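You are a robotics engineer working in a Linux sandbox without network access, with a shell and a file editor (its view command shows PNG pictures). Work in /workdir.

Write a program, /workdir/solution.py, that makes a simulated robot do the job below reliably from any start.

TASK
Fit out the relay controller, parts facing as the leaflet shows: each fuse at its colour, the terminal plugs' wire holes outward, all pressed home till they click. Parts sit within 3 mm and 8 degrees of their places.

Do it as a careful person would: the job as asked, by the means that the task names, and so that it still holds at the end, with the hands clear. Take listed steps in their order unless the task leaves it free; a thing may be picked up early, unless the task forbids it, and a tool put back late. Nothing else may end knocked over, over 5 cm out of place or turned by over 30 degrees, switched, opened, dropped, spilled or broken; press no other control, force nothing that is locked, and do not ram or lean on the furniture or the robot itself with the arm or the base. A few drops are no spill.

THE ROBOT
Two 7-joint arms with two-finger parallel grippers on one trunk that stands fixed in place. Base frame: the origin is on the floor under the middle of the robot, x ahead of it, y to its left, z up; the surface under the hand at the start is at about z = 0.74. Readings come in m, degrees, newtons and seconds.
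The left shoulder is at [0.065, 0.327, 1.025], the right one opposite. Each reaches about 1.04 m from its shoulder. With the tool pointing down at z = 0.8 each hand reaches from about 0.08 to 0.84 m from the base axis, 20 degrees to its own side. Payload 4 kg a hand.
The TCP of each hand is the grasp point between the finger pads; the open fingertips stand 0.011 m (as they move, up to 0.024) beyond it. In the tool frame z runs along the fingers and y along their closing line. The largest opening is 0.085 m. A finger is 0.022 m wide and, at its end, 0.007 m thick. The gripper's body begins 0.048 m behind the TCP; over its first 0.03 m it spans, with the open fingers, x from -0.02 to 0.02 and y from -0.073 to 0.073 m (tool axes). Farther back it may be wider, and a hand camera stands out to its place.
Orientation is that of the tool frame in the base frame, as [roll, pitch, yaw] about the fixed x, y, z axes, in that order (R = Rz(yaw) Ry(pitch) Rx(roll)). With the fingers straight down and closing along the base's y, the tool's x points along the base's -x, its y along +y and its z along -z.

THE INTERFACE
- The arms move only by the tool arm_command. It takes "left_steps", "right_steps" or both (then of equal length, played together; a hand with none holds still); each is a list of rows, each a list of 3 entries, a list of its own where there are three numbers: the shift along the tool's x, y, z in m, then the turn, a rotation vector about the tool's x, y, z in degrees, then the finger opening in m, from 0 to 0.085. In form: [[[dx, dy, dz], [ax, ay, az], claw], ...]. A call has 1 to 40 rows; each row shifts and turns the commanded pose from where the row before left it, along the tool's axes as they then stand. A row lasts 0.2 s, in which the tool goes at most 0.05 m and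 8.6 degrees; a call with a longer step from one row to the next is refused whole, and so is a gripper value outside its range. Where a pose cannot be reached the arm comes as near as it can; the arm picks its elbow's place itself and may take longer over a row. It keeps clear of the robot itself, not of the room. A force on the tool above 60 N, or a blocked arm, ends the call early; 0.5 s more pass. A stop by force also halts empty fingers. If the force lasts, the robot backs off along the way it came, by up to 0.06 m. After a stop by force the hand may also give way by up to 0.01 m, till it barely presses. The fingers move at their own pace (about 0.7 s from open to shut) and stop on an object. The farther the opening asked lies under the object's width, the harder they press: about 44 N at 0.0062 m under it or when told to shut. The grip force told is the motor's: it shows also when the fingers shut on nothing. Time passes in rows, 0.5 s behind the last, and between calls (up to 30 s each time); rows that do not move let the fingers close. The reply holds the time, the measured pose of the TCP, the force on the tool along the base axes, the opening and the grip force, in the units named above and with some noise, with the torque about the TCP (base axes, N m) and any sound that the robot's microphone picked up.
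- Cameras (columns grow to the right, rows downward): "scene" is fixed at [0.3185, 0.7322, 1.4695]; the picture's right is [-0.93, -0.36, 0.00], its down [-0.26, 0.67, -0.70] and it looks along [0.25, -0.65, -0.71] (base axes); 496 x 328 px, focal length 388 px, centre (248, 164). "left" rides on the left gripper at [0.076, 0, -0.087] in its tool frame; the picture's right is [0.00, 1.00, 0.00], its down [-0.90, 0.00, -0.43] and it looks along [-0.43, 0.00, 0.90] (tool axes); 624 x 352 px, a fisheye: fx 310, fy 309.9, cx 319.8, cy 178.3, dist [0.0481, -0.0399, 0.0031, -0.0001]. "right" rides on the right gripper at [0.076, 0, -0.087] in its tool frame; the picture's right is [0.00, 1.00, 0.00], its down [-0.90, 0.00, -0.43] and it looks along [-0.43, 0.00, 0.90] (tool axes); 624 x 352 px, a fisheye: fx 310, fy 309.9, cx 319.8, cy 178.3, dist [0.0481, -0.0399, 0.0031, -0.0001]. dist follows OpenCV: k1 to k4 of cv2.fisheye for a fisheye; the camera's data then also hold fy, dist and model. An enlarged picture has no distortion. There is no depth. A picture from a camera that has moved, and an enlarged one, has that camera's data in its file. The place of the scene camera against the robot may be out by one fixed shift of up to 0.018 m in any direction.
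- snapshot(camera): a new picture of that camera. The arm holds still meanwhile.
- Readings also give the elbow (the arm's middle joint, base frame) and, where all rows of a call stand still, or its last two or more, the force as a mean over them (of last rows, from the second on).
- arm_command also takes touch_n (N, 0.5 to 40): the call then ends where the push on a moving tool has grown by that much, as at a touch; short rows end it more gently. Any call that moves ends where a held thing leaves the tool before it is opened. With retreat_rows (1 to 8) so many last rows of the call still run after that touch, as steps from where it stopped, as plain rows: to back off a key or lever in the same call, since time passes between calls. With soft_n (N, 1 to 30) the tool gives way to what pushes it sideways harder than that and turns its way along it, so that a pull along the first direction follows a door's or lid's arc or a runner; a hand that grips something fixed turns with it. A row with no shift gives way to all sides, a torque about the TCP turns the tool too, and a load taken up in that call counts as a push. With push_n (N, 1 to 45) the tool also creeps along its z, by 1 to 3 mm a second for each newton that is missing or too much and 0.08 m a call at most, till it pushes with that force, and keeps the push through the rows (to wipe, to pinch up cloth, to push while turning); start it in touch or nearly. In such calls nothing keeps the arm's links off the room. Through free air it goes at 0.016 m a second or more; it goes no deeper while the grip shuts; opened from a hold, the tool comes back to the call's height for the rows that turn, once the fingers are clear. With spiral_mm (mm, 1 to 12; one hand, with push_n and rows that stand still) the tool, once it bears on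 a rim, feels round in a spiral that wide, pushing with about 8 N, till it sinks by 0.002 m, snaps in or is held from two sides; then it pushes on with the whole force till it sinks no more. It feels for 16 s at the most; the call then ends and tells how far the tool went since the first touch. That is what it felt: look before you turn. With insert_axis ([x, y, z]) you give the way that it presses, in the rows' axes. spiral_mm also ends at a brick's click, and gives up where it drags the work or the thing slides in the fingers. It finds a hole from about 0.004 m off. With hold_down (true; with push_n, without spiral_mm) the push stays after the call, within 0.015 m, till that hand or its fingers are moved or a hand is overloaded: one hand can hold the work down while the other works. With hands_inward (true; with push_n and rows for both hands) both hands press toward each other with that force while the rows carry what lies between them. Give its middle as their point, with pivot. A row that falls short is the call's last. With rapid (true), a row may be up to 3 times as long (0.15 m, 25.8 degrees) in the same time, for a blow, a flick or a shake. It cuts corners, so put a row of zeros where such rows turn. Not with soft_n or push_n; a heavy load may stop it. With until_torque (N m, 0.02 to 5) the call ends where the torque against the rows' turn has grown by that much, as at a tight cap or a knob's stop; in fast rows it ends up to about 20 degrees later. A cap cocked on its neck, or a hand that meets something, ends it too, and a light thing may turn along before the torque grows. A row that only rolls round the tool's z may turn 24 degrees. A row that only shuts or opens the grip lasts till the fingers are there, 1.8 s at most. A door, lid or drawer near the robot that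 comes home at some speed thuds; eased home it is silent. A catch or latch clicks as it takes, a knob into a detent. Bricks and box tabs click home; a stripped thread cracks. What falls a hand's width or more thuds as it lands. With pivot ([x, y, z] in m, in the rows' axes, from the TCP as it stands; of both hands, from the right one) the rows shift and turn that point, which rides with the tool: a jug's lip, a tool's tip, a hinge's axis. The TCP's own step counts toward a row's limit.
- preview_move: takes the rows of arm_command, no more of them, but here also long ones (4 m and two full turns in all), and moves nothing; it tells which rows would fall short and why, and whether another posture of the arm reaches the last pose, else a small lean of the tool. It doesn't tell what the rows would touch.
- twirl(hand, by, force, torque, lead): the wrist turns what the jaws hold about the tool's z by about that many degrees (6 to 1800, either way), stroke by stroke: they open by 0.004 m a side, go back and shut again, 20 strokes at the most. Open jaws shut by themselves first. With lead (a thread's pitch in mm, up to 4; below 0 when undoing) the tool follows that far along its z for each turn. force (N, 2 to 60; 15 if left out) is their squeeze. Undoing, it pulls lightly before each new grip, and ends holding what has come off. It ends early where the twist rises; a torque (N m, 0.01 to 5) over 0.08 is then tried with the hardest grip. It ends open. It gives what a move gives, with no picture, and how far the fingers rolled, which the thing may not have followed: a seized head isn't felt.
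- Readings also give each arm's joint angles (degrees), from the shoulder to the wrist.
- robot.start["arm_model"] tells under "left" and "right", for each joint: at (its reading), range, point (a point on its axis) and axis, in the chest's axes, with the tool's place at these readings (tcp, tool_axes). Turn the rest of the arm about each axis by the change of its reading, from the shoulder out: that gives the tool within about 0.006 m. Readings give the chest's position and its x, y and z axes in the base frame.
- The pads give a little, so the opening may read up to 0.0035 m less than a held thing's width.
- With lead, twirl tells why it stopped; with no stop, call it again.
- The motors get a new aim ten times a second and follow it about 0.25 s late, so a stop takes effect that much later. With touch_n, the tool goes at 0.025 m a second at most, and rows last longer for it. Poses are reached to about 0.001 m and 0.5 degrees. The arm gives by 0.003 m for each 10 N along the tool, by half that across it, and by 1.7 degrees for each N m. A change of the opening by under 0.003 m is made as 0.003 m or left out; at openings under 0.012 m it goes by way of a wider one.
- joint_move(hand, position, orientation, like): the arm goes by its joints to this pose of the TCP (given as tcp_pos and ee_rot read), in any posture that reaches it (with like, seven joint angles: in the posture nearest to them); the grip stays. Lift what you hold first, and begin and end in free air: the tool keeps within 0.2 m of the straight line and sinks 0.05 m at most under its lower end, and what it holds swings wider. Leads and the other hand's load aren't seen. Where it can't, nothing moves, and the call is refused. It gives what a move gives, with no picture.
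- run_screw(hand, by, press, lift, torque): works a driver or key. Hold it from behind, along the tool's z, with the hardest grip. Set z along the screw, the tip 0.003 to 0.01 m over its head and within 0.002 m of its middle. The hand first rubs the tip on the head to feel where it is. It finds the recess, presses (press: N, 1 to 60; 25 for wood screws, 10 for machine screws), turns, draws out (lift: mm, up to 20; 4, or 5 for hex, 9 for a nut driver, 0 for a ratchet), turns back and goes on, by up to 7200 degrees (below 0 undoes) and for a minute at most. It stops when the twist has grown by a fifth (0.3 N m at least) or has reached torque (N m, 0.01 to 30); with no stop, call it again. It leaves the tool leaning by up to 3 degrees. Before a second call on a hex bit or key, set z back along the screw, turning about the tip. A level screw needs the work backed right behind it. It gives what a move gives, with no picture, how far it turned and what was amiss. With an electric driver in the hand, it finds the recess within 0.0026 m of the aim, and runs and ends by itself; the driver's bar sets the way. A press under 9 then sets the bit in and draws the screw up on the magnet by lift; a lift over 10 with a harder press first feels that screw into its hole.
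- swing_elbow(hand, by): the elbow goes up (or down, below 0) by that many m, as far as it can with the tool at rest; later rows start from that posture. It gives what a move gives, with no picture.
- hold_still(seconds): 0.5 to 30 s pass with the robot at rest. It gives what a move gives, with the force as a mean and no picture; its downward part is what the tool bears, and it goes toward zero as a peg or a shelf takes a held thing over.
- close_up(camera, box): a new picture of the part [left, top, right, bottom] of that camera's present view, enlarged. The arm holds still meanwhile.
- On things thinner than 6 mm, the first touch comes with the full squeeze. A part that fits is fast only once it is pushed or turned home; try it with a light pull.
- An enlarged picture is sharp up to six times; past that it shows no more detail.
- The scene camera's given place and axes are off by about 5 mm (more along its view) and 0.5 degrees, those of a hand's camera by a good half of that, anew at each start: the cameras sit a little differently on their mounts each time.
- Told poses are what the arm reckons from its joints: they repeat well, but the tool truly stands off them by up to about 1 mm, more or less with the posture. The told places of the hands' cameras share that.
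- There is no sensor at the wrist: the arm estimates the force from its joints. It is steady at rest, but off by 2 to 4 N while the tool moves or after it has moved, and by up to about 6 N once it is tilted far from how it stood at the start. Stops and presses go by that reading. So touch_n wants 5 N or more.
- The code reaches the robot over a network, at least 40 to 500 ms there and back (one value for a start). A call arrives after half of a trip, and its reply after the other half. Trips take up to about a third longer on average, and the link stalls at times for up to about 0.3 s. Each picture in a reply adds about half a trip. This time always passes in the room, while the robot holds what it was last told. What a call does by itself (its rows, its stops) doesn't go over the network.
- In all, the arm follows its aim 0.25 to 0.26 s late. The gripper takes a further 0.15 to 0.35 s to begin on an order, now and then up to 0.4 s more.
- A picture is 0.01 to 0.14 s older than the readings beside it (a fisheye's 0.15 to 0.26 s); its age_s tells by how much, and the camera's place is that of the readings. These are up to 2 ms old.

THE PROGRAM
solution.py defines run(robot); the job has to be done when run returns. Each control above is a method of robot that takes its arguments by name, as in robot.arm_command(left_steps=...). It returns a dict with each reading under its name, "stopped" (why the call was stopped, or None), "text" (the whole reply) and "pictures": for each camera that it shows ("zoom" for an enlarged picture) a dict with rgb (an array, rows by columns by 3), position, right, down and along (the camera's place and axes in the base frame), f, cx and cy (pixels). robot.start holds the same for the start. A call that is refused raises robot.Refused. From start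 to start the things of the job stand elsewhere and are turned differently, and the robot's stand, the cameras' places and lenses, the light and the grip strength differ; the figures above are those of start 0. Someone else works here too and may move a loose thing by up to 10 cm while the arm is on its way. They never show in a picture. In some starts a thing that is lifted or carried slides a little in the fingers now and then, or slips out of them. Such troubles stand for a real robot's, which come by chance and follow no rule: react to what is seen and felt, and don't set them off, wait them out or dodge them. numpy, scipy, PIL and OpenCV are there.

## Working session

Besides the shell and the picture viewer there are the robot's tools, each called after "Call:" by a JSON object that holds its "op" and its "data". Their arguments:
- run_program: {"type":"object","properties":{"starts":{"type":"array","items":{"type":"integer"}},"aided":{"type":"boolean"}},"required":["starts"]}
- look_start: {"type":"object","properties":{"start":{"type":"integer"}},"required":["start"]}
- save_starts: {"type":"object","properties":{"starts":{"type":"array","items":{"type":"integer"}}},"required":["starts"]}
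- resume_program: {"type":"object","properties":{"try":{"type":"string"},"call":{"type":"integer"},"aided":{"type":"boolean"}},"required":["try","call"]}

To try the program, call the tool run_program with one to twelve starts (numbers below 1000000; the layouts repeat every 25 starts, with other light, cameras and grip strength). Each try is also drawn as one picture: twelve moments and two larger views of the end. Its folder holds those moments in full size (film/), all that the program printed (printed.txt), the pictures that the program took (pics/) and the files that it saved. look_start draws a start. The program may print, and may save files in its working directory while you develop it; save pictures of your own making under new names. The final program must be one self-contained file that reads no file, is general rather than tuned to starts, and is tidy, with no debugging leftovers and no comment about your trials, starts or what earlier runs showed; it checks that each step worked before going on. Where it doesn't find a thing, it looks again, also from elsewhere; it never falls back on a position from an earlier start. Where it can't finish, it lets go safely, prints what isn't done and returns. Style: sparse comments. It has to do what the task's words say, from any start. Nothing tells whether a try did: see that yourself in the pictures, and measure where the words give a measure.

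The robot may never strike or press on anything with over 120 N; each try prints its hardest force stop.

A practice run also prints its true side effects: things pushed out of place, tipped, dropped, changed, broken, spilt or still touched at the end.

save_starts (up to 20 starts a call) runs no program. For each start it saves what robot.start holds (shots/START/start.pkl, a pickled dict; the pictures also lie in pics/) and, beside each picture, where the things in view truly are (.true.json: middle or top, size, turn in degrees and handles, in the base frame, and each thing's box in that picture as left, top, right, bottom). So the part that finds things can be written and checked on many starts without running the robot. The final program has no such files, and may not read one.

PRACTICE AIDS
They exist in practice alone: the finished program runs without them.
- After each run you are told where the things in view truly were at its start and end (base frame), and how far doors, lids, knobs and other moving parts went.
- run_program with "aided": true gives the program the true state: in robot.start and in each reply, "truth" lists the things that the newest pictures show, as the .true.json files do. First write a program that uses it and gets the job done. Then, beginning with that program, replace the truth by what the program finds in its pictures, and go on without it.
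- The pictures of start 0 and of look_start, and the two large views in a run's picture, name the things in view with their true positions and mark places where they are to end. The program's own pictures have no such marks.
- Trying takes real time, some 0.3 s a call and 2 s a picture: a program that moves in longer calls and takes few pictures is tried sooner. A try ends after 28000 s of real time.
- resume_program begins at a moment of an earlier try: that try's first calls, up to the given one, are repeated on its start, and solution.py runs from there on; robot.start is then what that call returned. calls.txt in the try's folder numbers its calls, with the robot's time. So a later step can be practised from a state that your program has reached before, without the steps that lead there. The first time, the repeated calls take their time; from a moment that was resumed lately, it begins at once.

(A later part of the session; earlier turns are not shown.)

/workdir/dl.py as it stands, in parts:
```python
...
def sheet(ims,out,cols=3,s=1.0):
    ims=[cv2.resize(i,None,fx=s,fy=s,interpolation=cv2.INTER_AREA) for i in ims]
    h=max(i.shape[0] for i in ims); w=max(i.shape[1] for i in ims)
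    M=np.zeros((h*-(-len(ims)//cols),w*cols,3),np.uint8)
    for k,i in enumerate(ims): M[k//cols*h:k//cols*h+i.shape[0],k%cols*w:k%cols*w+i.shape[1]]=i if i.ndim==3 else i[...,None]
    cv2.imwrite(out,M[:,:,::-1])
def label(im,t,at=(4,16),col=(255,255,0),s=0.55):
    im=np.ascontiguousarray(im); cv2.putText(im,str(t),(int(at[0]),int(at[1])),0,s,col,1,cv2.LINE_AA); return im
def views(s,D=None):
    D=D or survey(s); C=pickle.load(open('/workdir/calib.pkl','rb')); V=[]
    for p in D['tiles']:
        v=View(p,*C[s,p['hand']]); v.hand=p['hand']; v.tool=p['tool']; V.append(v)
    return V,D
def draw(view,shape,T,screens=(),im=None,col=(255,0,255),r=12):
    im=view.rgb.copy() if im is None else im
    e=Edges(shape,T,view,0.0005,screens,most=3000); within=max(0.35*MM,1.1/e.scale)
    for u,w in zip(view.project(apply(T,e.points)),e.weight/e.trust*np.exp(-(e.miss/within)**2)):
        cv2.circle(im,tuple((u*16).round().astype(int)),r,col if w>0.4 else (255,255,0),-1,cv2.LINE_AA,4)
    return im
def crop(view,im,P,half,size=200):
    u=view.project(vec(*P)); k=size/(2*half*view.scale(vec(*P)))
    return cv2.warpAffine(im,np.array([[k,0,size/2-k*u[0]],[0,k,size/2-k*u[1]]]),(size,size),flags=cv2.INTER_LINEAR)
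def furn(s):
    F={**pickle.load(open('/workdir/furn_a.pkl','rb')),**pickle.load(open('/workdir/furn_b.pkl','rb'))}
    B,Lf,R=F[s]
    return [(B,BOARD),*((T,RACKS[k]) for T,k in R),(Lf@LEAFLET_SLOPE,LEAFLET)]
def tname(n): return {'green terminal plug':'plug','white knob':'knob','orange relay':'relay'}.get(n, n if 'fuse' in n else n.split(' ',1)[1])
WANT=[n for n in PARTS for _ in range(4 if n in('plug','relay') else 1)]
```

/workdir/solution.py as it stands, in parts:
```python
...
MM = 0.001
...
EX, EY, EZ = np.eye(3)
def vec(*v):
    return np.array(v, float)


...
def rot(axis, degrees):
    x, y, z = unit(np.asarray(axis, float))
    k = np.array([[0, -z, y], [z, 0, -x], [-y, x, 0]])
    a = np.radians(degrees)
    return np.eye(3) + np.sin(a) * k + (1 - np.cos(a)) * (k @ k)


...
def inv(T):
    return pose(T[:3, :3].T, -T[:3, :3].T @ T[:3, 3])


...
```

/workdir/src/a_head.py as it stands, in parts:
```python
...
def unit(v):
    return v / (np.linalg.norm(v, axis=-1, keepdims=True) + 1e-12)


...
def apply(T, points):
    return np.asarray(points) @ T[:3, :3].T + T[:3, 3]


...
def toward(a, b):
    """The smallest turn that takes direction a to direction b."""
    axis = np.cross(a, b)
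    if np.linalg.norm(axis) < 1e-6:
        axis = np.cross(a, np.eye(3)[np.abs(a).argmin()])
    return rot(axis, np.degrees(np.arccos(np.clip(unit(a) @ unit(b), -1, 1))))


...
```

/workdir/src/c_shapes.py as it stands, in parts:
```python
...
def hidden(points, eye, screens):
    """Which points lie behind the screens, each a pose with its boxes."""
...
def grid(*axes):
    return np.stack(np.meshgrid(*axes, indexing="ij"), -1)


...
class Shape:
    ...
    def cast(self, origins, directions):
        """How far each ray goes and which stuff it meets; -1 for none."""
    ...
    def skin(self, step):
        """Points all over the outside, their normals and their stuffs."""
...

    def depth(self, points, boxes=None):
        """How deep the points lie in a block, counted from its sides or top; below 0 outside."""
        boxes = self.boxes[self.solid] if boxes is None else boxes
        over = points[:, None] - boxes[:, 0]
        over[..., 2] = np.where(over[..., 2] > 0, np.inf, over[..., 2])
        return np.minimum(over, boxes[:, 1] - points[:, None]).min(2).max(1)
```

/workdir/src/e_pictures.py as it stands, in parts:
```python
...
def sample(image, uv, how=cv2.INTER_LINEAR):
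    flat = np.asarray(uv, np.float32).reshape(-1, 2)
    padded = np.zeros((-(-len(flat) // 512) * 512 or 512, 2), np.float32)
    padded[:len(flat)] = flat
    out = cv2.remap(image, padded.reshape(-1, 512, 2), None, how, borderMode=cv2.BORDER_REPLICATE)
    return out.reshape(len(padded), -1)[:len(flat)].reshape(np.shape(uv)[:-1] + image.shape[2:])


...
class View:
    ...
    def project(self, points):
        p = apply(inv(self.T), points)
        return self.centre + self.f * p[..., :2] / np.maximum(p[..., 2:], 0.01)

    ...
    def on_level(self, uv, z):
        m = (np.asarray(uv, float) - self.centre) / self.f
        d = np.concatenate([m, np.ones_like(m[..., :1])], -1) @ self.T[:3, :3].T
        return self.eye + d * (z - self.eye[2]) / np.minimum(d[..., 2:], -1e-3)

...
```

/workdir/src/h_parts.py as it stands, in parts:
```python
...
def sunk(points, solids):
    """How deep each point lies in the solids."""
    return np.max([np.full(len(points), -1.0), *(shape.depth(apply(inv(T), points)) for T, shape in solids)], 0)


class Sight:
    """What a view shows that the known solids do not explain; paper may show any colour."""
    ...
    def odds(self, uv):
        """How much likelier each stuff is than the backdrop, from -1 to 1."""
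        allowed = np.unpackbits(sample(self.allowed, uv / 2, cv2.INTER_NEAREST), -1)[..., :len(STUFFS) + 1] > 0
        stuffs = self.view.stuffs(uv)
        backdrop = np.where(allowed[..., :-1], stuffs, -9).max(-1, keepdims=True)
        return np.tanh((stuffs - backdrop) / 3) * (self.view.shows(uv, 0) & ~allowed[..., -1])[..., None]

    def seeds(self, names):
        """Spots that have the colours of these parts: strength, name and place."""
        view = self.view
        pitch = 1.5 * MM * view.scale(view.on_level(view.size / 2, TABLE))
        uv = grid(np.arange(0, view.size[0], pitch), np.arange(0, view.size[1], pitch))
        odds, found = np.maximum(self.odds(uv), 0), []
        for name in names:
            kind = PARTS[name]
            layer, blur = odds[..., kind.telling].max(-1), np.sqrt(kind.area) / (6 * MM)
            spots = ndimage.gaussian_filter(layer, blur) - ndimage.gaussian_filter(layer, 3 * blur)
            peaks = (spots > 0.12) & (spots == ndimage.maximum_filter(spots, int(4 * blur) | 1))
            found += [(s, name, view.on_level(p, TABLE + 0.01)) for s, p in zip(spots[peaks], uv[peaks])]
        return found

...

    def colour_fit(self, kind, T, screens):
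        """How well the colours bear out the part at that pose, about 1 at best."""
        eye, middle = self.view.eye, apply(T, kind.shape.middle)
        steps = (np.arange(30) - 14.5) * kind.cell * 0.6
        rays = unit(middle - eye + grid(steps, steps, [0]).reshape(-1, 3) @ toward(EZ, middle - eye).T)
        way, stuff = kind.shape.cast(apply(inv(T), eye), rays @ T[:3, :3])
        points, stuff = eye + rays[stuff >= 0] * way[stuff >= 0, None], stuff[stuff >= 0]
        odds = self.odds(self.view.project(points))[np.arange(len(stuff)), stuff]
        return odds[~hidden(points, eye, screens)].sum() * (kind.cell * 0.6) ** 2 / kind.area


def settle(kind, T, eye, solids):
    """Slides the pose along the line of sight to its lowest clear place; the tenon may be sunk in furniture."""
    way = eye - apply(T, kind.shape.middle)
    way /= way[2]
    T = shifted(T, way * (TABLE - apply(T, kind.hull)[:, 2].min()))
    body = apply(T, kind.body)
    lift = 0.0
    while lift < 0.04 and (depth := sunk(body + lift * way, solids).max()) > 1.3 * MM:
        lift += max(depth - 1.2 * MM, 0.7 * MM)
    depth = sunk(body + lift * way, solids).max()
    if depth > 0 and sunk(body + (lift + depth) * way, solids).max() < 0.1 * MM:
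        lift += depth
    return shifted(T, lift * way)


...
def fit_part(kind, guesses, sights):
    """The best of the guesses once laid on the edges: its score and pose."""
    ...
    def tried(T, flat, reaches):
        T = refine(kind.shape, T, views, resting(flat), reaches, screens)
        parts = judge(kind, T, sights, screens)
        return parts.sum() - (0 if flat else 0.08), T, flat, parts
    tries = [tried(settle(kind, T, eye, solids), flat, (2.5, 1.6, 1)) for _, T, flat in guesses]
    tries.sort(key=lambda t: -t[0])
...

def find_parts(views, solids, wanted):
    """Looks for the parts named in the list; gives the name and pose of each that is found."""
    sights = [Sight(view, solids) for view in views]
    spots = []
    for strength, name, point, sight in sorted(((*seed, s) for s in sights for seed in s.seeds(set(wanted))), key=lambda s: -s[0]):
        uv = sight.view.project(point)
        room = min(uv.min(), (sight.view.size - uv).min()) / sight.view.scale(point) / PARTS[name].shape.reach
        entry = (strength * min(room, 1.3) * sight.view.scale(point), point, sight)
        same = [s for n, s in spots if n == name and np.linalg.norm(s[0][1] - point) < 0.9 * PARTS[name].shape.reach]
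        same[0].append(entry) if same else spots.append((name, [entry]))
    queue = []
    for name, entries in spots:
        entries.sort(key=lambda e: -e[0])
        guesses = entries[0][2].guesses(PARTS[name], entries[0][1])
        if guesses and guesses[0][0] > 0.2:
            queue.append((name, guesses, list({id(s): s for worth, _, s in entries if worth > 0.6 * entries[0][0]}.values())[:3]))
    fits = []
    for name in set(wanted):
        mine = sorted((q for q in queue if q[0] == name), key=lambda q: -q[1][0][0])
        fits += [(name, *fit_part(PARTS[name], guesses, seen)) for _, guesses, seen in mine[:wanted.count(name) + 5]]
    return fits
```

```bash
cd /workdir && python3 - <<'EOF'
s=open('src/c_shapes.py').read()
s=s.replace("over[..., 2] = np.where(over[..., 2] > 0, np.inf, over[..., 2])","over[..., 2] = np.where(over[..., 2] > -sole, np.inf, over[..., 2])")
s=s.replace("def depth(self, points, boxes=None):","def depth(self, points, boxes=None, sole=0.0):")
open('src/c_shapes.py','w').write(s)
s=open('src/h_parts.py').read()
s=s.replace("shape.depth(apply(inv(T), points)) for","shape.depth(apply(inv(T), points), sole=2 * MM) for")
s=s.replace('''        odds, found = np.maximum(self.odds(uv), 0), []
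''','''        odds, found = np.maximum(self.odds(uv), 0), []
        strange = (ndimage.uniform_filter(odds.max(-1), 3) > 0.35).astype(np.uint8)
        odds[cv2.dilate(cv2.erode(strange, np.ones((37, 37))), np.ones((43, 43))) > 0] = 0
''')
i=s.index('def find_parts')
s=s[:i]+'''def candidates(sights, wanted):
    """Score, name and pose of whatever might be one of the wanted parts."""
    spots = []
    for strength, name, point, sight in sorted(((*seed, s) for s in sights for seed in s.seeds(set(wanted))), key=lambda s: -s[0]):
        uv, scale, reach = sight.view.project(point), sight.view.scale(point), PARTS[name].shape.reach
        entry = (strength * scale * min(min(*uv, *(sight.view.size - uv)) / scale / reach + 0.01, 1.3), point, sight)
        same = [entries for other, entries in spots if other == name and np.linalg.norm(entries[0][1] - point) < 0.9 * reach]
        same[0].append(entry) if same else spots.append((name, [entry]))
    for name in sorted(set(wanted)):
        queue = []
        for entries in (sorted(e, key=lambda e: -e[0]) for other, e in spots if other == name):
            worth, point, sight = entries[0]
            guesses = sight.guesses(PARTS[name], point)
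            if guesses and guesses[0][0] > 0.2:
                queue.append((guesses, list({s: 0 for w, _, s in entries if w > 0.6 * worth})[:3]))
        queue.sort(key=lambda q: -q[0][0][0])
        sure = 0
        for guesses, seen in queue[:wanted.count(name) + 4]:
            score, T, *more = fit_part(PARTS[name], guesses, seen)
            yield score, name, T, more
            sure += score > 1.4
            if sure == wanted.count(name):
                break


def overlap(name, T, solids):
    shape = PARTS[name].shape
    return (sunk(apply(T, shape.skin(4 * MM)[0] * 0.7 + shape.middle * 0.3), solids) > 0).mean()


def find_parts(views, solids, wanted, log):
    """Looks for the parts in the list, the large ones first; gives the name and pose of each that is found."""
    wanted, found = list(wanted), []
    for small in (False, True, None):
        names = [name for name in wanted if small in (None, PARTS[name].area < 4e-4)]
        if not names:
            continue
        known = [(T, PARTS[name].shape) for name, T in found]
        for score, name, T, more in sorted(candidates([Sight(v, solids + known) for v in views], names), key=lambda c: -c[0]):
            ok = False
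            if score > 0.9 and name in wanted and overlap(name, T, [(P, PARTS[n].shape) for n, P in found]) < 0.1:
                found.append((name, T))
                wanted.remove(name)
                ok = True
            log.append((name, score, T, *more, ok))
    return found
'''
open('src/h_parts.py','w').write(s)
EOF
cat > t8.py <<'EOF'
from dl import *
cv2.setNumThreads(1)
for k in PARTS.values(): k.templates; k.rests
out={}
for s in map(int,sys.argv[2:]):
    V,D=views(s); S=furn(s); t=time.time(); F=[]
    found=find_parts(V,S,WANT,F); print('==',s,'find',round(time.time()-t,1),len(found),len(F)); out[s]=F
    for name,score,T,flat,parts,ok in sorted(F,key=lambda f:(f[0],-f[1])):
        c=apply(T,PARTS[name].shape.middle)
        tr=min(D['truth'],key=lambda t:np.linalg.norm(t['centre']-c)); tilt=np.degrees(np.arccos(T[2,2]))
        right=tname(tr['name'])==name and np.linalg.norm(c-tr['centre'])<0.004 and abs(tilt-tr['tilt'])<8
        if ok and (not right or score<1.2) or not ok and score>0.95:
            print(f"{'+' if ok else '-'} {name:15s} {score:.2f}",parts,int(flat),(c*1000).round(),round(tilt),'|',tname(tr['name']),((c-tr['centre'])*1000).round(1),tr['tilt'],flush=True)
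pickle.dump(out,open(f'found_{sys.argv[1]}.pkl','wb'))
EOF
export OMP_NUM_THREADS=1; (python3 t8.py a $(seq 25 36) > a.txt &  python3 t8.py b $(seq 37 48) > b.txt; wait); cat a.txt b.txt
```

```text
== 25 find 9.4 16 26
+ knob            1.21 [0.82 0.39] 1 [ 974. -238.  749.] 90 | knob [268.9 103.8   1.5] 0
- knob            1.16 [0.77 0.39] 1 [ 521. -622.  748.] 180 | knob [-183.6 -280.3   -0.1] 0
- knob            1.14 [0.87 0.26] 1 [940. 158. 749.] 90 | relay [206.4 -83.   -0.6] 90
- knob            1.10 [0.77 0.34] 1 [ 975. -263.  749.] 90 | knob [270.3  79.    1.4] 0
- knob            1.10 [0.83 0.27] 1 [ 928. -247.  749.] 90 | knob [222.7  95.4   1.5] 0
+ plug            1.52 [0.9  0.69] 0 [407. 313. 748.] 77 | plug [1.4 2.1 1.8] 90
- relay           1.00 [0.27 0.81] 0 [354. -24. 762.] 22 | radio module [-2.3 -1.9  7.9] 0
== 26 find 10.7 16 26
- blue fuse       1.40 [0.89 0.51] 1 [517. 603. 743.] 89 | blue fuse [  3.2 273.8   0.5] 87
- blue fuse       1.21 [0.87 0.42] 0 [510. 553. 748.] 86 | blue fuse [ -4.4 223.9   5.6] 87
+ knob            1.16 [0.89 0.27] 1 [881. 137. 749.] 90 | relay [ 57.5 -87.2  -0.6] 90
- knob            1.14 [0.88 0.26] 1 [926. 595. 749.] 90 | relay [211.5 245.2  -0.5] 90
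- knob            1.05 [0.88 0.17] 1 [ 516. -690.  749.] 90 | knob [  19.2 -339.     1.5] 0
+ plug            1.13 [0.56 0.57] 1 [410. 152. 756.] 0 | plug [ 0.5 -0.2 -0. ] 0
+ plug            1.05 [0.57 0.47] 1 [386. 110. 756.] 0 | plug [-0.2 -0.2  0.5] 0
+ red fuse        1.99 [1.21 0.86] 0 [541. 221. 744.] 96 | red fuse [0.2 0.1 2.2] 87
+ relay           1.13 [0.75 0.38] 1 [659.  46. 750.] 90 | relay [-0.8  1.9 -0.8] 90
+ yellow fuse     1.43 [0.9  0.61] 0 [605. 119. 745.] 97 | yellow fuse [-1.2  0.9  2.6] 87
== 27 find 9.6 16 25
+ knob            1.18 [0.91 0.27] 1 [928. 127. 749.] 90 | relay [193.7 -70.6  -0.6] 90
- knob            1.09 [0.87 0.21] 1 [835. 122. 749.] 90 | relay [121.9  -2.5  -0.5] 90
- knob            1.08 [0.87 0.21] 1 [914. 547. 749.] 90 | relay [188.8 281.   -0.6] 90
- knob            1.07 [0.88 0.19] 1 [ 699. -738.  749.] 90 | radio module [  31.2 -364.8   -4.5] 0
- knob            1.05 [0.88 0.16] 1 [ 945. -738.  749.] 90 | radio module [ 277.2 -364.9   -4.5] 0
== 28 find 7.6 16 21
+ green fuse      1.18 [0.73 0.44] 1 [554. 164. 743.] 89 | green fuse [-0.7 -4.2  0.6] 87
+ knob            1.22 [0.72 0.49] 1 [ 524. -616.  748.] 180 | control module [-131.4 -168.2   -1.1] 0
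- knob            1.13 [0.82 0.31] 1 [ 964. -645.  748.] 0 | control module [ 308.5 -196.9   -1.2] 0
- knob            1.10 [0.83 0.27] 1 [951.  85. 749.] 90 | relay [157.3 -89.9  -0.5] 90
- knob            1.06 [0.85 0.21] 1 [865.  90. 749.] 90 | relay [ 71.1 -85.2  -0.5] 90
- knob            0.97 [0.76 0.21] 1 [953.  65. 749.] 90 | relay [ 159.5 -110.3   -0.6] 90
== 29 find 11.1 16 35
+ display module  0.96 [0.5  0.55] 0 [954. 639. 760.] 90 | relay [276.2 321.2  10.2] 90
+ knob            1.27 [0.94 0.41] 0 [490.  17. 752.] 120 | display module [-1.8  7.3  2.7] 0
- knob            1.15 [0.83 0.32] 1 [ 954. -640.  749.] 90 | knob [ 141.8 -347.     1.4] 0
- knob            1.13 [0.78 0.35] 1 [495.   9. 749.] 90 | display module [ 3.3 -0.8  0.4] 0
- knob            1.11 [0.84 0.27] 1 [ 953. -227.  749.] 90 | knob [141.5  66.4   1.5] 0
- knob            1.03 [0.8  0.23] 1 [ 895. -220.  749.] 90 | knob [82.7 72.7  1.5] 0
+ plug            1.16 [0.58 0.58] 1 [555. 182. 755.] 0 | plug [-0.  -0.7 -0.8] 0
== 30 find 7.5 16 23
+ knob            1.17 [0.76 0.42] 1 [527. 421. 749.] 90 | relay [-44.7 -16.1  -0.6] 90
- knob            1.15 [0.87 0.28] 1 [949. 118. 749.] 90 | relay [228.7 -31.7  -0.5] 90
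- knob            1.09 [0.86 0.23] 1 [ 706. -640.  749.] 90 | control module [ 243.2 -249.4    0.4] 0
- knob            1.06 [0.87 0.19] 1 [862. 118. 749.] 90 | relay [142.2 -31.9  -0.5] 90
- knob            1.00 [0.79 0.21] 1 [952. 103. 749.] 90 | relay [231.8 -46.7  -0.6] 90
- relay           1.08 [0.55 0.53] 1 [686. 231. 766.] 0 | relay [ 0.9 -2.6  1.4] 0
== 31 find 10.7 16 31
+ knob            1.27 [0.8  0.47] 1 [ 525. -613.  749.] 90 | radio module [  -4.9 -131.8   -4.5] 0
- knob            1.26 [0.79 0.47] 1 [974. 128. 749.] 90 | relay [117.5  15.2  -0.5] 90
- knob            1.18 [0.76 0.42] 1 [ 527. -265.  749.] 90 | display module [ -40.3 -140.2    0.4] 38
- knob            1.07 [0.73 0.34] 1 [974. 105. 749.] 90 | relay [116.7  -7.8  -0.6] 90
- knob            1.06 [0.84 0.22] 1 [964. 495. 749.] 90 | relay [209.4 227.2  -0.5] 90
- red fuse        1.29 [0.65 0.64] 1 [681.  81. 755.] 0 | red fuse [ 0.6 -0.   1.1] 0
- relay           1.47 [0.88 0.58] 1 [765.  81. 766.] 0 | relay [-0.1 -0.2  0.7] 0
+ relay           1.17 [0.75 0.51] 0 [856. 112. 753.] 89 | relay [-1.4 -0.7  2.8] 90
- yellow fuse     1.13 [0.96 0.25] 0 [673. 561. 751.] 122 | relay [-81.8 293.5   0.5] 90
- yellow fuse     1.12 [0.85 0.34] 0 [705. 558. 744.] 93 | relay [-49.6 290.4  -6.1] 90
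== 32 find 11.3 16 27
+ green fuse      1.18 [0.58 0.6 ] 1 [630. 179. 754.] 0 | green fuse [-0.1  0.5 -0.4] 0
- green fuse      1.13 [0.46 0.67] 1 [630. 179. 754.] 0 | green fuse [-0.1  0.4 -0.3] 0
+ knob            1.31 [0.85 0.46] 1 [ 520. -623.  749.] 90 | knob [   0.  -192.7    1.4] 0
- knob            1.13 [0.88 0.25] 1 [ 520. -282.  749.] 90 | control module [41.2 43.6  0.4] 0
- knob            1.13 [0.79 0.34] 1 [ 984. -737.  749.] 90 | radio module [ 276.7 -359.    -4.6] 0
- knob            1.13 [0.83 0.3 ] 1 [ 933. -290.  749.] 90 | radio module [226.1  88.4  -4.5] 0
- knob            1.06 [0.86 0.28] 0 [ 789. -735.  752.] 135 | radio module [  81.9 -357.    -2.1] 0
== 33 find 9.7 15 29
+ green fuse      1.73 [1.03 0.78] 0 [605. 267. 745.] 103 | green fuse [-1.1 -0.9  2.7] 87
+ knob            1.22 [0.86 0.36] 1 [ 514. -638.  749.] 90 | radio module [ -14.9 -406.1   -4.6] 0
- knob            1.19 [0.91 0.28] 1 [938. 167. 749.] 90 | relay [151.5 -78.5  -0.5] 90
- knob            1.11 [0.83 0.28] 1 [ 918. -233.  749.] 90 | control module [220.5 -55.4   0.4] 0
- knob            1.01 [0.92 0.09] 1 [ 945. -641.  748.] 180 | control module [ 247.4 -462.7   -1.2] 0
- knob            1.00 [0.82 0.18] 1 [ 709. -638.  749.] 90 | radio module [ 180.4 -406.1   -4.6] 0
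+ relay           1.16 [0.69 0.55] 0 [620. 228. 751.] 87 | relay [-0.4 -0.3  1.1] 90
== 34 find 9.2 16 27
+ display module  1.19 [0.83 0.44] 0 [465.  68. 752.] 35 | display module [-0.1  2.8  2.9] 38
+ knob            1.13 [0.86 0.27] 1 [923. 215. 749.] 90 | relay [151.9 -60.7  -0.6] 90
- knob            1.09 [0.82 0.35] 0 [ 516. -635.  750.] 94 | knob [-154.  -190.4    1.7] 0
- knob            1.09 [0.87 0.22] 1 [ 957. -635.  749.] 90 | knob [ 287.  -189.8    1.5] 0
- knob            1.04 [0.78 0.26] 1 [ 955. -182.  749.] 90 | control module [249.  -49.8   0.5] 0
- knob            0.95 [0.71 0.24] 1 [ 957. -161.  749.] 90 | control module [250.6 -29.3   0.4] 0
+ radio module    1.51 [0.87 0.64] 1 [ 527. -227.  754.] 0 | radio module [ 1.   4.  -0.1] 0
+ relay           1.20 [0.7  0.57] 0 [680.   5. 752.] 88 | relay [0.1 1.4 2. ] 90
+ yellow fuse     1.53 [1.02 0.59] 0 [611. 189. 746.] 83 | yellow fuse [-0.7 -0.1  4.1] 87
== 35 find 12.6 15 38
+ blue fuse       1.37 [0.89 0.56] 0 [510. 595. 745.] 84 | plug [-107.4  252.1   -1.3] 90
- blue fuse       1.26 [0.89 0.45] 0 [510. 549. 747.] 80 | plug [-106.7  206.3    1.1] 90
+ knob            1.13 [0.86 0.27] 1 [929. 594. 749.] 90 | relay [151.8 286.3  -0.5] 90
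- knob            1.09 [0.88 0.21] 1 [883.  79. 749.] 90 | relay [112.7 -97.3  -0.5] 90
- knob            1.03 [0.82 0.21] 1 [788.  76. 749.] 90 | relay [ 75.5 -57.3  -0.6] 90
- knob            1.01 [0.78 0.22] 1 [893.  36. 749.] 90 | relay [ 123.3 -140.    -0.6] 90
- knob            0.98 [0.82 0.24] 0 [ 489. -687.  752.] 127 | radio module [-146.2 -236.6   -2.1] 0
+ plug            1.35 [0.92 0.52] 0 [444. 285. 749.] 101 | plug [ 0.4 -2.   2.7] 90
+ plug            1.24 [0.91 0.41] 0 [453.  96. 751.] 103 | plug [-0.6 -2.   5.1] 90
- relay           1.21 [0.67 0.63] 0 [665. 227. 767.] 1 | relay [-0.5 -2.4  1.8] 0
+ relay           1.20 [0.79 0.49] 0 [768. 175. 753.] 89 | relay [-2.  -1.5  2.7] 90
== 36 find 12.5 16 36
+ blue fuse       1.41 [0.81 0.68] 0 [566. 553. 744.] 81 | blue fuse [-64.4 326.1 -10.3] 0
- blue fuse       1.22 [0.89 0.34] 1 [561. 501. 750.] 0 | blue fuse [-68.6 274.   -4.5] 0
- blue fuse       1.22 [0.88 0.34] 1 [561. 501. 750.] 0 | blue fuse [-68.6 274.   -4.5] 0
- control module  0.97 [0.78 0.18] 1 [836. 575. 753.] 31 | relay [ 56.7 359.4   3. ] 90
+ green fuse      1.18 [0.55 0.63] 1 [630. 180. 753.] 0 | green fuse [ 0.5  1.  -0.9] 0
+ knob            1.17 [0.96 0.21] 1 [816. 567. 749.] 90 | relay [ 37.1 351.1  -0.5] 90
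- knob            1.15 [0.94 0.22] 1 [871.  86. 749.] 90 | relay [ 15.  -45.8  -0.6] 90
- knob            1.15 [0.93 0.22] 1 [955. 548. 749.] 90 | relay [176.2 332.5  -0.6] 90
- knob            1.03 [0.91 0.2 ] 0 [ 427. -734.  752.] 135 | radio module [-306.8 -306.6   -2.1] 0
- relay           1.52 [0.82 0.78] 0 [711. 121. 765.] 2 | relay [-0.7  1.9 -0.2] 0
== 37 find 13.3 15 34
+ green fuse      1.26 [0.89 0.45] 0 [512. 142. 761.] 59 | plug [ 1.8 -1.6  5.3] 0
- green fuse      1.10 [0.4 0.7] 1 [630. 228. 754.] 0 | green fuse [ 0.4 -0.5  0.5] 0
- green fuse      1.07 [0.77 0.3 ] 1 [513. 144. 756.] 90 | plug [ 2.7  0.4 -0.3] 0
- green fuse      1.05 [0.46 0.67] 0 [630. 229. 754.] 4 | green fuse [0.3 0.4 0.2] 0
+ knob            1.08 [0.86 0.23] 1 [971. 595. 749.] 90 | blue fuse [188.2 380.4   7.5] 87
- knob            1.08 [0.88 0.2 ] 1 [896.  74. 749.] 90 | relay [ 74.1 -77.   -0.5] 90
- knob            1.04 [0.86 0.26] 0 [ 291. -685.  752.] 127 | display module [-320.7 -143.4    2.9] 0
- knob            1.02 [0.84 0.18] 1 [925. -10. 749.] 90 | relay [ 103.1 -160.7   -0.6] 90
- knob            0.99 [0.85 0.13] 1 [790.  54. 749.] 90 | relay [ 90.5 -31.1  -1.5] 90
- red fuse        1.10 [0.61 0.49] 1 [630. 182. 754.] 0 | red fuse [0.  0.6 0.2] 0
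+ relay           1.19 [0.73 0.46] 1 [700.  84. 751.] 90 | relay [ 0.9 -0.5 -0.2] 90
+ relay           1.15 [0.7  0.45] 1 [574. 318. 760.] 0 | relay [-4.6 -7.4 10.2] 90
== 38 find 11.9 16 28
+ knob            1.30 [0.79 0.52] 1 [976.  55. 749.] 90 | relay [250.2 -18.3 -15.6] 0
- knob            1.14 [0.87 0.27] 1 [932. 550. 749.] 90 | relay [202.  257.8  -0.5] 90
- knob            1.09 [0.83 0.26] 1 [923. -24. 749.] 90 | relay [196.5 -96.7 -15.5] 0
- knob            1.04 [0.76 0.27] 1 [ 972. -619.  749.] 90 | display module [414.4 -35.3   0.4] 0
- knob            1.00 [0.83 0.17] 1 [ 708. -738.  749.] 90 | display module [ 150.4 -153.6    0.4] 0
+ red fuse        1.08 [0.6  0.48] 1 [580. 131. 754.] 0 | red fuse [0.3 0.5 0.2] 0
- relay           1.60 [0.83 0.77] 1 [732. 120. 763.] 0 | relay [ 0.9 -0.2 -2.4] 0
== 39 find 14.0 14 38
+ knob            1.12 [0.81 0.31] 1 [ 974. -637.  749.] 90 | control module [ 171.  -305.     0.4] 0
- knob            1.09 [0.83 0.26] 1 [ 914. -200.  749.] 90 | control module [111.  132.2   0.5] 0
- knob            1.07 [0.84 0.23] 1 [ 965. -203.  749.] 90 | control module [162.5 128.8   0.5] 0
- knob            0.99 [0.76 0.23] 1 [ 975. -122.  749.] 90 | knob [261.8  65.3   1.5] 0
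- knob            0.95 [0.92 0.04] 1 [ 935. -641.  749.] 90 | control module [ 132.4 -309.5    0.4] 0
+ plug            1.19 [0.56 0.63] 1 [472. 257. 755.] 0 | plug [ 1.6  1.4 -0.5] 0
+ plug            1.07 [0.65 0.41] 1 [577. 191. 747.] 90 | plug [2.1 1.9 1. ] 90
+ radio module    1.20 [0.53 0.67] 1 [616. -55. 764.] 0 | radio module [-2.7 -0.4  5.4] 0
+ red fuse        1.90 [1.17 0.81] 0 [547. 293. 745.] 97 | red fuse [0.3 0.1 3.4] 87
== 40 find 9.7 16 27
+ display module  1.29 [0.69 0.59] 1 [ 691. -212.  750.] 0 | display module [-3.2  3.   0.7] 0
+ green fuse      2.01 [1.24 0.85] 0 [619. 233. 744.] 96 | green fuse [-1.6  0.2  2.1] 87
+ knob            1.27 [0.87 0.4 ] 1 [ 522. -620.  750.] 90 | control module [ 165.1 -252.8    0.5] 0
- knob            1.26 [0.87 0.39] 1 [ 977. -228.  750.] 90 | display module [283.1 -13.    0.5] 0
- knob            1.23 [0.86 0.37] 1 [ 522. -267.  749.] 90 | display module [-171.8  -51.7    0.5] 0
- knob            1.10 [0.88 0.22] 1 [ 955. -688.  749.] 90 | display module [ 261.2 -472.6    0.4] 0
- knob            1.04 [0.85 0.19] 1 [ 707. -687.  749.] 90 | display module [  12.8 -472.4    0.5] 0
- relay           1.27 [0.64 0.71] 0 [666. 229. 770.] 28 | relay [1.4 0.  4.7] 0
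+ relay           1.08 [0.73 0.43] 0 [645. 376. 752.] 90 | relay [-1.7 -0.   2.4] 90
== 41 find 14.2 16 36
+ knob            1.21 [0.88 0.33] 1 [523. 425. 749.] 90 | blue fuse [ 24.9 290.2   7.5] 87
- knob            1.18 [0.81 0.38] 1 [ 978. -635.  749.] 90 | knob [303.2  40.2   1.5] 0
- knob            1.17 [0.84 0.33] 1 [712. 424. 749.] 90 | relay [-142.4  301.4   -0.5] 90
- knob            1.13 [0.82 0.39] 0 [ 973. -646.  752.] 131 | knob [298.1  28.7   3.9] 0
- knob            1.05 [0.83 0.22] 1 [923.  43. 749.] 90 | relay [ 68.8 -80.4  -0.5] 90
- red fuse        1.06 [0.64 0.42] 1 [722. -72. 743.] 90 | relay [ 1.9  7.9 -7.3] 90
- relay           1.55 [0.83 0.72] 1 [704.  89. 766.] 0 | relay [0.9 0.7 1.1] 0
- relay           1.48 [0.81 0.68] 1 [704.  41. 766.] 0 | relay [1.1 0.5 1.2] 0
- relay           1.01 [0.53 0.56] 0 [521. 511. 762.] 44 | blue fuse [ 23.4 376.5  19.5] 87
+ yellow fuse     1.32 [0.81 0.59] 0 [533. 586. 752.] 130 | blue fuse [ 35.3 451.3   9.6] 87
- yellow fuse     1.28 [0.79 0.49] 1 [536. 557. 743.] 90 | blue fuse [ 37.9 421.7   0.7] 87
- yellow fuse     1.19 [0.84 0.35] 1 [707. 509. 743.] 90 | relay [-146.6  385.6   -7.3] 90
- yellow fuse     1.14 [0.84 0.3 ] 1 [534. 517. 743.] 89 | blue fuse [ 35.8 382.5   0.5] 87
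== 42 find 10.3 16 30
+ blue fuse       1.36 [0.87 0.48] 1 [514. 602. 743.] 90 | relay [-127.5  214.7   -7.4] 90
- blue fuse       1.31 [0.89 0.5 ] 0 [505. 555. 744.] 71 | relay [-136.3  168.    -5.9] 90
- blue fuse       1.18 [0.37 0.81] 1 [579. 276. 755.] 0 | blue fuse [-1.3 -1.   1.1] 0
+ knob            1.23 [0.85 0.39] 1 [ 514. -688.  749.] 90 | control module [ -36.3 -187.7    0.5] 40
- knob            1.18 [0.91 0.26] 1 [925. 597. 749.] 90 | relay [284.2 209.8  -0.5] 90
- knob            1.12 [0.9  0.22] 1 [933.  70. 749.] 90 | relay [ 128.6 -108.7   -0.6] 90
- knob            1.11 [0.9  0.21] 1 [ 956. -687.  749.] 90 | radio module [ 252.4 -329.1   -4.6] 0
- knob            1.10 [0.88 0.22] 1 [860.  70. 749.] 90 | relay [  56.3 -108.7   -0.5] 90
+ plug            1.18 [0.63 0.55] 1 [505. 181. 756.] 0 | plug [-0.5 -0.5  0.1] 0
- relay           1.33 [0.78 0.55] 1 [665. 133. 764.] 0 | relay [-0.5 -0.4 -1. ] 0
+ relay           1.18 [0.67 0.52] 1 [664. 228. 764.] 0 | relay [-1.  -1.2 -1.2] 0
== 43 find 12.9 16 42
+ green fuse      1.19 [0.52 0.67] 1 [630. 229. 753.] 0 | green fuse [-0.1 -0.2 -1.2] 0
+ knob            1.09 [0.8 0.3] 1 [ 217. -245.  749.] 90 | display module [-298.6  -28.4    0.4] 0
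- knob            1.08 [0.84 0.24] 1 [908.  72. 749.] 90 | relay [136.9  42.3  -0.5] 90
- knob            1.06 [0.87 0.19] 1 [ 699. -689.  749.] 90 | knob [ -98.  -229.2    1.5] 0
- knob            1.05 [0.84 0.21] 1 [957. 595. 749.] 90 | relay [183.  308.4  -0.5] 90
- knob            1.04 [0.81 0.22] 1 [878. 595. 749.] 90 | relay [103.5 308.5  -0.6] 90
+ relay           1.12 [0.67 0.45] 1 [874. 216. 750.] 90 | relay [-1.8 -2.3 -0.4] 90
+ yellow fuse     0.93 [0.75 0.18] 1 [216. 115. 743.] 89 | plug [-217.1  -23.5  -13.5] 0
== 44 find 11.6 16 36
- display module  1.08 [0.42 0.74] 0 [954. 642. 762.] 85 | relay [ 70.  343.4  11.8] 90
+ knob            1.11 [0.79 0.33] 1 [978. 108. 749.] 90 | relay [  93.7 -190.7   -0.5] 90
- knob            1.11 [0.82 0.29] 1 [974. 649. 749.] 90 | relay [ 90.2 349.6  -0.6] 90
- knob            1.08 [0.86 0.22] 1 [900. 108. 749.] 90 | relay [132.3 -63.4 -15.5] 0
- knob            1.08 [0.9  0.18] 1 [ 951. -645.  749.] 90 | control module [ 288.2 -215.8    0.5] 0
+ plug            1.12 [0.75 0.36] 1 [407. 211. 747.] 90 | plug [-1.8  2.7  0.6] 90
- radio module    1.04 [0.45 0.59] 1 [ 668. -421.  754.] 0 | control module [5.  8.5 5.2] 0
- red fuse        1.36 [0.84 0.52] 1 [506. 193. 741.] 90 | red fuse [-1.7  2.3 -0.9] 87
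- relay           1.58 [0.82 0.77] 1 [766. 174. 765.] 0 | relay [-2.3  2.6 -0.3] 0
+ relay           1.09 [0.65 0.43] 1 [730.  46. 750.] 90 | relay [-1.5  2.6  0. ] 90
- yellow fuse     1.00 [0.69 0.31] 1 [ 217. -405.  743.] 90 | display module [-235.7  -56.3   -6.3] 0
== 45 find 12.7 16 30
+ knob            1.24 [0.81 0.43] 1 [527. 423. 749.] 90 | blue fuse [-125.    73.4    7.5] 87
- knob            1.22 [0.88 0.34] 1 [ 520. -614.  749.] 90 | radio module [ -12.7 -263.5   -4.5] 0
- knob            1.17 [0.83 0.42] 0 [973. 129. 750.] 168 | relay [185.1  61.9  -0.5] 90
- knob            1.17 [0.86 0.3 ] 1 [ 711. -612.  749.] 90 | control module [   5.9 -279.5    0.4] 0
- knob            1.11 [0.85 0.26] 1 [ 710. -267.  748.] 0 | control module [ 5.3 65.5 -1.2] 0
+ plug            1.17 [0.58 0.59] 1 [554. 178. 756.] 0 | plug [-0.6 -1.1 -0. ] 0
- relay           1.01 [0.45 0.64] 0 [714. 178. 765.] 2 | relay [-0.8 -1.3 -0.3] 0
== 46 find 10.9 16 32
+ green fuse      1.13 [0.44 0.68] 1 [630. 178. 755.] 0 | green fuse [ 0.2 -0.7  0.7] 0
- green fuse      1.12 [0.57 0.55] 1 [630. 178. 754.] 0 | green fuse [ 0.3 -0.8  0.4] 0
+ knob            1.24 [0.9  0.34] 1 [ 522. -603.  749.] 90 | control module [  49.  -245.8    0.4] 0
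- knob            1.17 [0.99 0.18] 1 [826. 562. 749.] 90 | blue fuse [101.6 231.9   7.4] 87
- knob            1.09 [0.9  0.27] 0 [ 772. -734.  752.] 136 | display module [   0.8 -259.3    2.9] 0
- knob            1.08 [0.86 0.21] 1 [949. 544. 749.] 90 | blue fuse [224.9 214.5   7.5] 87
- knob            1.07 [0.87 0.2 ] 1 [ 523. -741.  749.] 90 | display module [-248.2 -265.7    0.5] 0
+ relay           1.08 [0.73 0.35] 1 [779. -10. 750.] 90 | relay [ 0.5 -2.4  0.1] 90
== 47 find 13.0 16 39
+ blue fuse       1.27 [0.89 0.46] 0 [507. 551. 747.] 84 | blue fuse [-66.9 259.7  -6.5] 0
- blue fuse       1.26 [0.81 0.45] 1 [510. 592. 749.] 180 | blue fuse [-63.9 300.9  -4.6] 0
- blue fuse       1.11 [0.36 0.76] 1 [572. 290. 755.] 0 | blue fuse [-2.2 -1.2  1.1] 0
+ knob            1.15 [0.89 0.26] 1 [926. 597. 749.] 90 | relay [176.3 250.   -0.6] 90
- knob            1.10 [0.88 0.21] 1 [907.  68. 749.] 90 | relay [256.3 -16.2  -0.5] 90
- knob            1.09 [0.89 0.21] 1 [832.  77. 749.] 90 | relay [181.1  -7.1  -0.5] 90
- knob            1.08 [0.9  0.25] 0 [ 282. -688.  752.] 127 | control module [-240.5 -234.7    2.9] 0
- knob            1.00 [0.82 0.18] 1 [921.  47. 749.] 90 | relay [270.3 -36.6  -0.6] 90
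- relay           1.14 [0.56 0.59] 1 [662. 229. 766.] 0 | relay [-3.2 -0.3  0.6] 0
+ relay           1.02 [0.7 0.4] 0 [623. 187. 751.] 88 | relay [-0.8 -3.5  1.3] 90
== 48 find 10.8 16 28
+ knob            1.21 [0.9  0.31] 1 [950.  82. 749.] 90 | relay [115.1 -92.8  -0.5] 90
- knob            1.14 [0.86 0.27] 1 [975. 646. 749.] 90 | relay [289.1 257.7  -0.5] 90
- knob            1.10 [0.88 0.22] 1 [855.  82. 749.] 90 | relay [ 19.7 -92.7  -0.5] 90
- knob            1.05 [0.86 0.19] 1 [ 523. -644.  749.] 90 | radio module [  53.2 -271.9   -4.6] 0
- knob            1.04 [0.87 0.25] 0 [ 630. -635.  752.] 129 | control module [-120.8 -188.4    2.9] 0
- relay           1.14 [0.45 0.69] 1 [719. 165. 768.] 90 | relay [ 5.5 -0.1  3. ] 0
```

```bash
cd /workdir && python3 - <<'EOF'
s=open('src/h_parts.py').read()
a=s.index("            layer, blur = odds"); b=s.index("        return found\n\n    def guesses")
s=s[:a]+'''            layer = ndimage.gaussian_filter(odds[..., kind.telling].max(-1), np.sqrt(kind.area) / (9 * MM))
            at = np.argwhere((layer > 0.15) & (layer == ndimage.maximum_filter(layer, int(kind.shape.reach / MM))))
            ring = np.array([rot(EZ, a)[:2, 0] for a in range(0, 360, 30)]) * kind.shape.reach / (1.2 * MM)
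            around = np.sort(sample(layer, (at[:, None] + ring)[..., ::-1]), 1)[:, -4:].mean(1)
            found += [(s, name, view.on_level(p * pitch, TABLE + 0.01))
                      for s, p in zip(layer[tuple(at.T)] - around, at) if s > 0.15]
'''+s[b:]
a=s.index("    def colour_fit"); b=s.index("def settle")
s=s[:a]+'''    def colour_fit(self, kind, T, screens):
        """How well the colours bear out the part at that pose and end at its outline, 1 at best."""
        eye, middle = self.view.eye, apply(T, kind.shape.middle)
        steps = (np.arange(38) - 18.5) * kind.cell * 0.6
        rays = unit(middle - eye + grid(steps, steps, [0]).reshape(-1, 3) @ toward(EZ, middle - eye).T)
        way, stuff = kind.shape.cast(apply(inv(T), eye), rays @ T[:3, :3])
        odds = self.odds(self.view.project(eye + rays))
        seen = np.flatnonzero(stuff >= 0)
        seen = seen[~hidden(eye + rays[seen] * way[seen, None], eye, screens + self.view.screens)]
        off = ndimage.distance_transform_edt((stuff < 0).reshape(38, 38)).ravel()
        spill = np.maximum(odds[(off > 1) & (off < 5)][:, kind.telling].max(1), 0)
        return (odds[seen, stuff[seen]].sum() - spill.sum()) / (len(seen) + 12)


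'''+s[b:]
s=s.replace('''        return parts.sum() - (0 if flat else 0.08), T, flat, parts
''','''        leaning = sunk(apply(T, kind.shape.skin(4 * MM)[0]), solids).max() > -2.5 * MM
        return parts.sum() - (0 if flat else 0.08 if leaning else 0.3), T, flat, parts
''')
s=s.replace('''                queue.append((guesses, list({s: 0 for w, _, s in entries if w > 0.6 * worth})[:3]))
        queue.sort(key=lambda q: -q[0][0][0])
        sure = 0
        for guesses, seen in queue[:wanted.count(name) + 4]:
''','''                queue.append((guesses[0][0] * worth, guesses, list({s: 0 for w, _, s in entries if w > 0.6 * worth})[:3]))
        sure = []
        for _, guesses, seen in sorted(queue, key=lambda q: -q[0])[:wanted.count(name) + 5]:
            if overlap(name, guesses[0][1], sure) > 0.3:
                continue
''')
s=s.replace('''            sure += score > 1.4
            if sure == wanted.count(name):
''','''            sure += [(T, PARTS[name].shape)] * bool(score > 1.3 and overlap(name, T, sure) < 0.1)
            if len(sure) == wanted.count(name):
''')
s=s.replace("score > 0.9 and","score > 0.75 and")
open('src/h_parts.py','w').write(s)
EOF
cat > t8.py <<'EOF'
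from dl import *
cv2.setNumThreads(1)
for k in PARTS.values(): k.templates; k.rests
out={}; ims=[]
for s in map(int,sys.argv[2:]):
    V,D=views(s); S=furn(s); t=time.time(); F=[]
    found=find_parts(V,S,WANT,F); dt=time.time()-t; out[s]=F; done=[]; sc=[]; false=[0]
    def show(c,T,name,txt):
        v=max(V,key=lambda v:min(1,min(*v.project(c),*(v.size-v.project(c)))/60)*v.scale(c)*-unit(c-v.eye)[2])
        ims.append(label(crop(v,v.rgb if T is None else draw(v,PARTS[name].shape,T,r=5),c,0.035,190),txt,s=0.4))
    for name,score,T,flat,parts,ok in sorted(F,key=lambda f:(f[0],-f[1])):
        c=apply(T,PARTS[name].shape.middle)
        tr=min(D['truth'],key=lambda t:np.linalg.norm(t['centre']-c)); tilt=np.degrees(np.arccos(T[2,2]))
        same=tname(tr['name'])==name and np.linalg.norm(c-tr['centre'])<0.015
        right=same and np.linalg.norm(c-tr['centre'])<0.005 and abs(tilt-tr['tilt'])<8
        if ok and same: done.append(id(tr)); sc.append(score)
        if not same: false.append(score)
        if ok and not right:
            print(f" {s} + {name:15s} {score:.2f}",parts,int(flat),(c*1000).round(),round(tilt),'|',tname(tr['name']),((c-tr['centre'])*1000).round(1),tr['tilt']); show(c,T,name,f'{s} {name} {score:.2f}')
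    for tr in D['truth']:
        if id(tr) not in done: print(' ',s,'missed',tr['name'],tr['centre'],tr['tilt']); show(vec(*tr['centre']),None,None,f"{s} missed {tname(tr['name'])}")
    print('==',s,round(dt,1),len(found),len(F),'low',np.sort(sc)[:3],'false',round(max(false),2),flush=True)
pickle.dump(out,open(f'found_{sys.argv[1]}.pkl','wb'))
if ims: sheet(ims,f'v/{sys.argv[1]}.png',8)
EOF
export OMP_NUM_THREADS=1; (python3 t8.py a $(seq 25 36) > a.txt &  python3 t8.py b $(seq 37 48) > b.txt; wait); cat a.txt b.txt
```

```text
== 25 10.5 16 36 low [1.15 1.18 1.21] false 0.89
 26 + yellow fuse     1.24 [0.71 0.61] 0 [605. 119. 745.] 97 | yellow fuse [-1.2  0.9  2.6] 87
== 26 9.1 16 32 low [1.02 1.09 1.13] false 1.11
 27 + knob            1.31 [0.69 0.61] 1 [ 389. -166.  747.] 180 | knob [ 0.2  0.2 -0.9] 0
== 27 7.6 16 16 low [1.31 1.39 1.4 ] false 0
 28 + knob            1.39 [0.76 0.63] 1 [729. -21. 748.] 180 | knob [-1.8 -2.6 -0.2] 0
 28 + plug            1.53 [0.89 0.72] 0 [540. 226. 749.] 99 | plug [ 1.5 -0.5  2.7] 90
== 28 7.6 16 23 low [0.89 0.9  1.05] false 0.55
 29 + control module  1.23 [0.63 0.6 ] 1 [ 542. -394.  753.] 31 | control module [ 1.  -2.   4.1] 0
 29 + knob            1.28 [0.7  0.57] 1 [ 812. -294.  748.] 180 | knob [-0.3 -0.7 -0.1] 0
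== 29 8.9 16 30 low [0.96 1.22 1.23] false 1.02
 30 + knob            1.11 [0.7  0.41] 1 [394. -11. 748.] 180 | knob [ 1.4 -0.1 -0.3] 0
== 30 6.7 16 24 low [1.11 1.17 1.27] false 0.98
== 31 9.5 16 26 low [0.99 1.29 1.36] false 0.5
 32 + relay           1.46 [0.81 0.65] 1 [720. -38. 760.] 0 | relay [-8.4  3.3 10.2] 90
== 32 9.4 16 24 low [1.14 1.24 1.29] false 0.78
 33 + relay           1.30 [0.74 0.57] 1 [777. 240. 760.] 0 | relay [-8.9 -4.8  9.6] 90
== 33 9.4 16 35 low [0.96 1.04 1.18] false 0.76
 34 + knob            1.41 [0.78 0.63] 1 [ 671. -443.  747.] 180 | knob [ 1.3  2.3 -0.6] 0
 34 + yellow fuse     1.02 [0.77 0.56] 0 [611. 189. 747.] 84 | yellow fuse [-1.2  0.3  4.9] 87
== 34 8.0 16 25 low [0.9  1.02 1.07] false 0.86
 35 + knob            1.20 [0.72 0.48] 1 [ 417. -113.  747.] 180 | knob [-0.7  0.2 -0.6] 0
== 35 9.3 16 36 low [0.83 0.93 0.95] false 0.98
 36 + blue fuse       0.81 [0.49 0.32] 1 [560. 501. 750.] 0 | blue fuse [-70.  273.9  -4.4] 0
  36 missed blue fuse [0.63, 0.227, 0.754] 0
== 36 9.7 16 38 low [1.04 1.11 1.22] false 0.81
== 37 8.7 16 21 low [1.09 1.18 1.2 ] false 0.67
== 38 7.5 16 18 low [1.2  1.25 1.3 ] false 0.65
 39 + blue fuse       0.99 [0.53 0.55] 0 [581.  35. 758.] 35 | radio module [-38.3  90.5  -0.7] 0
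 39 + radio module    0.97 [0.41 0.63] 0 [616. -55. 762.] 24 | radio module [-2.6 -0.2  2.6] 0
  39 missed blue fuse [0.63, 0.327, 0.754] 0
  39 missed orange relay [0.763, 0.107, 0.75] 90
== 39 10.0 15 33 low [0.87 0.97 1.19] false 1.07
 40 + knob            1.34 [0.74 0.6 ] 1 [679. -46. 747.] 180 | knob [-1.8 -0.5 -1. ] 0
== 40 7.8 16 18 low [1.19 1.28 1.33] false 0.74
== 41 8.9 16 21 low [1.18 1.41 1.41] false 0.47
== 42 9.1 16 33 low [1.06 1.06 1.13] false 0.99
== 43 7.6 16 21 low [1.06 1.11 1.15] false 0.33
== 44 8.9 16 26 low [0.85 0.92 0.94] false 0.94
 45 + knob            1.14 [0.7  0.44] 1 [ 764. -157.  748.] 180 | knob [-1.1 -1.   0.3] 0
 45 + relay           1.20 [0.73 0.47] 1 [771. 274. 760.] 0 | relay [-10.6  -6.9   9.8] 90
  45 missed orange relay [0.782, 0.281, 0.75] 90
== 45 10.2 16 30 low [1.14 1.18 1.25] false 1.2
== 46 8.7 16 30 low [1.13 1.13 1.16] false 0.64
 47 + knob            1.22 [0.71 0.51] 1 [ 668. -425.  748.] 180 | knob [ 0.1  0.3 -0.4] 0
== 47 11.4 16 42 low [1.11 1.12 1.13] false 1.01
== 48 9.3 16 32 low [1.09 1.16 1.19] false 1.06
```

```bash
cd /workdir && python3 -c "
import cv2,numpy as np
a,b=cv2.imread('v/a.png'),cv2.imread('v/b.png'); cv2.imwrite('v/c.png',np.vstack([a,b]))"
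```

```text
(no output)
```

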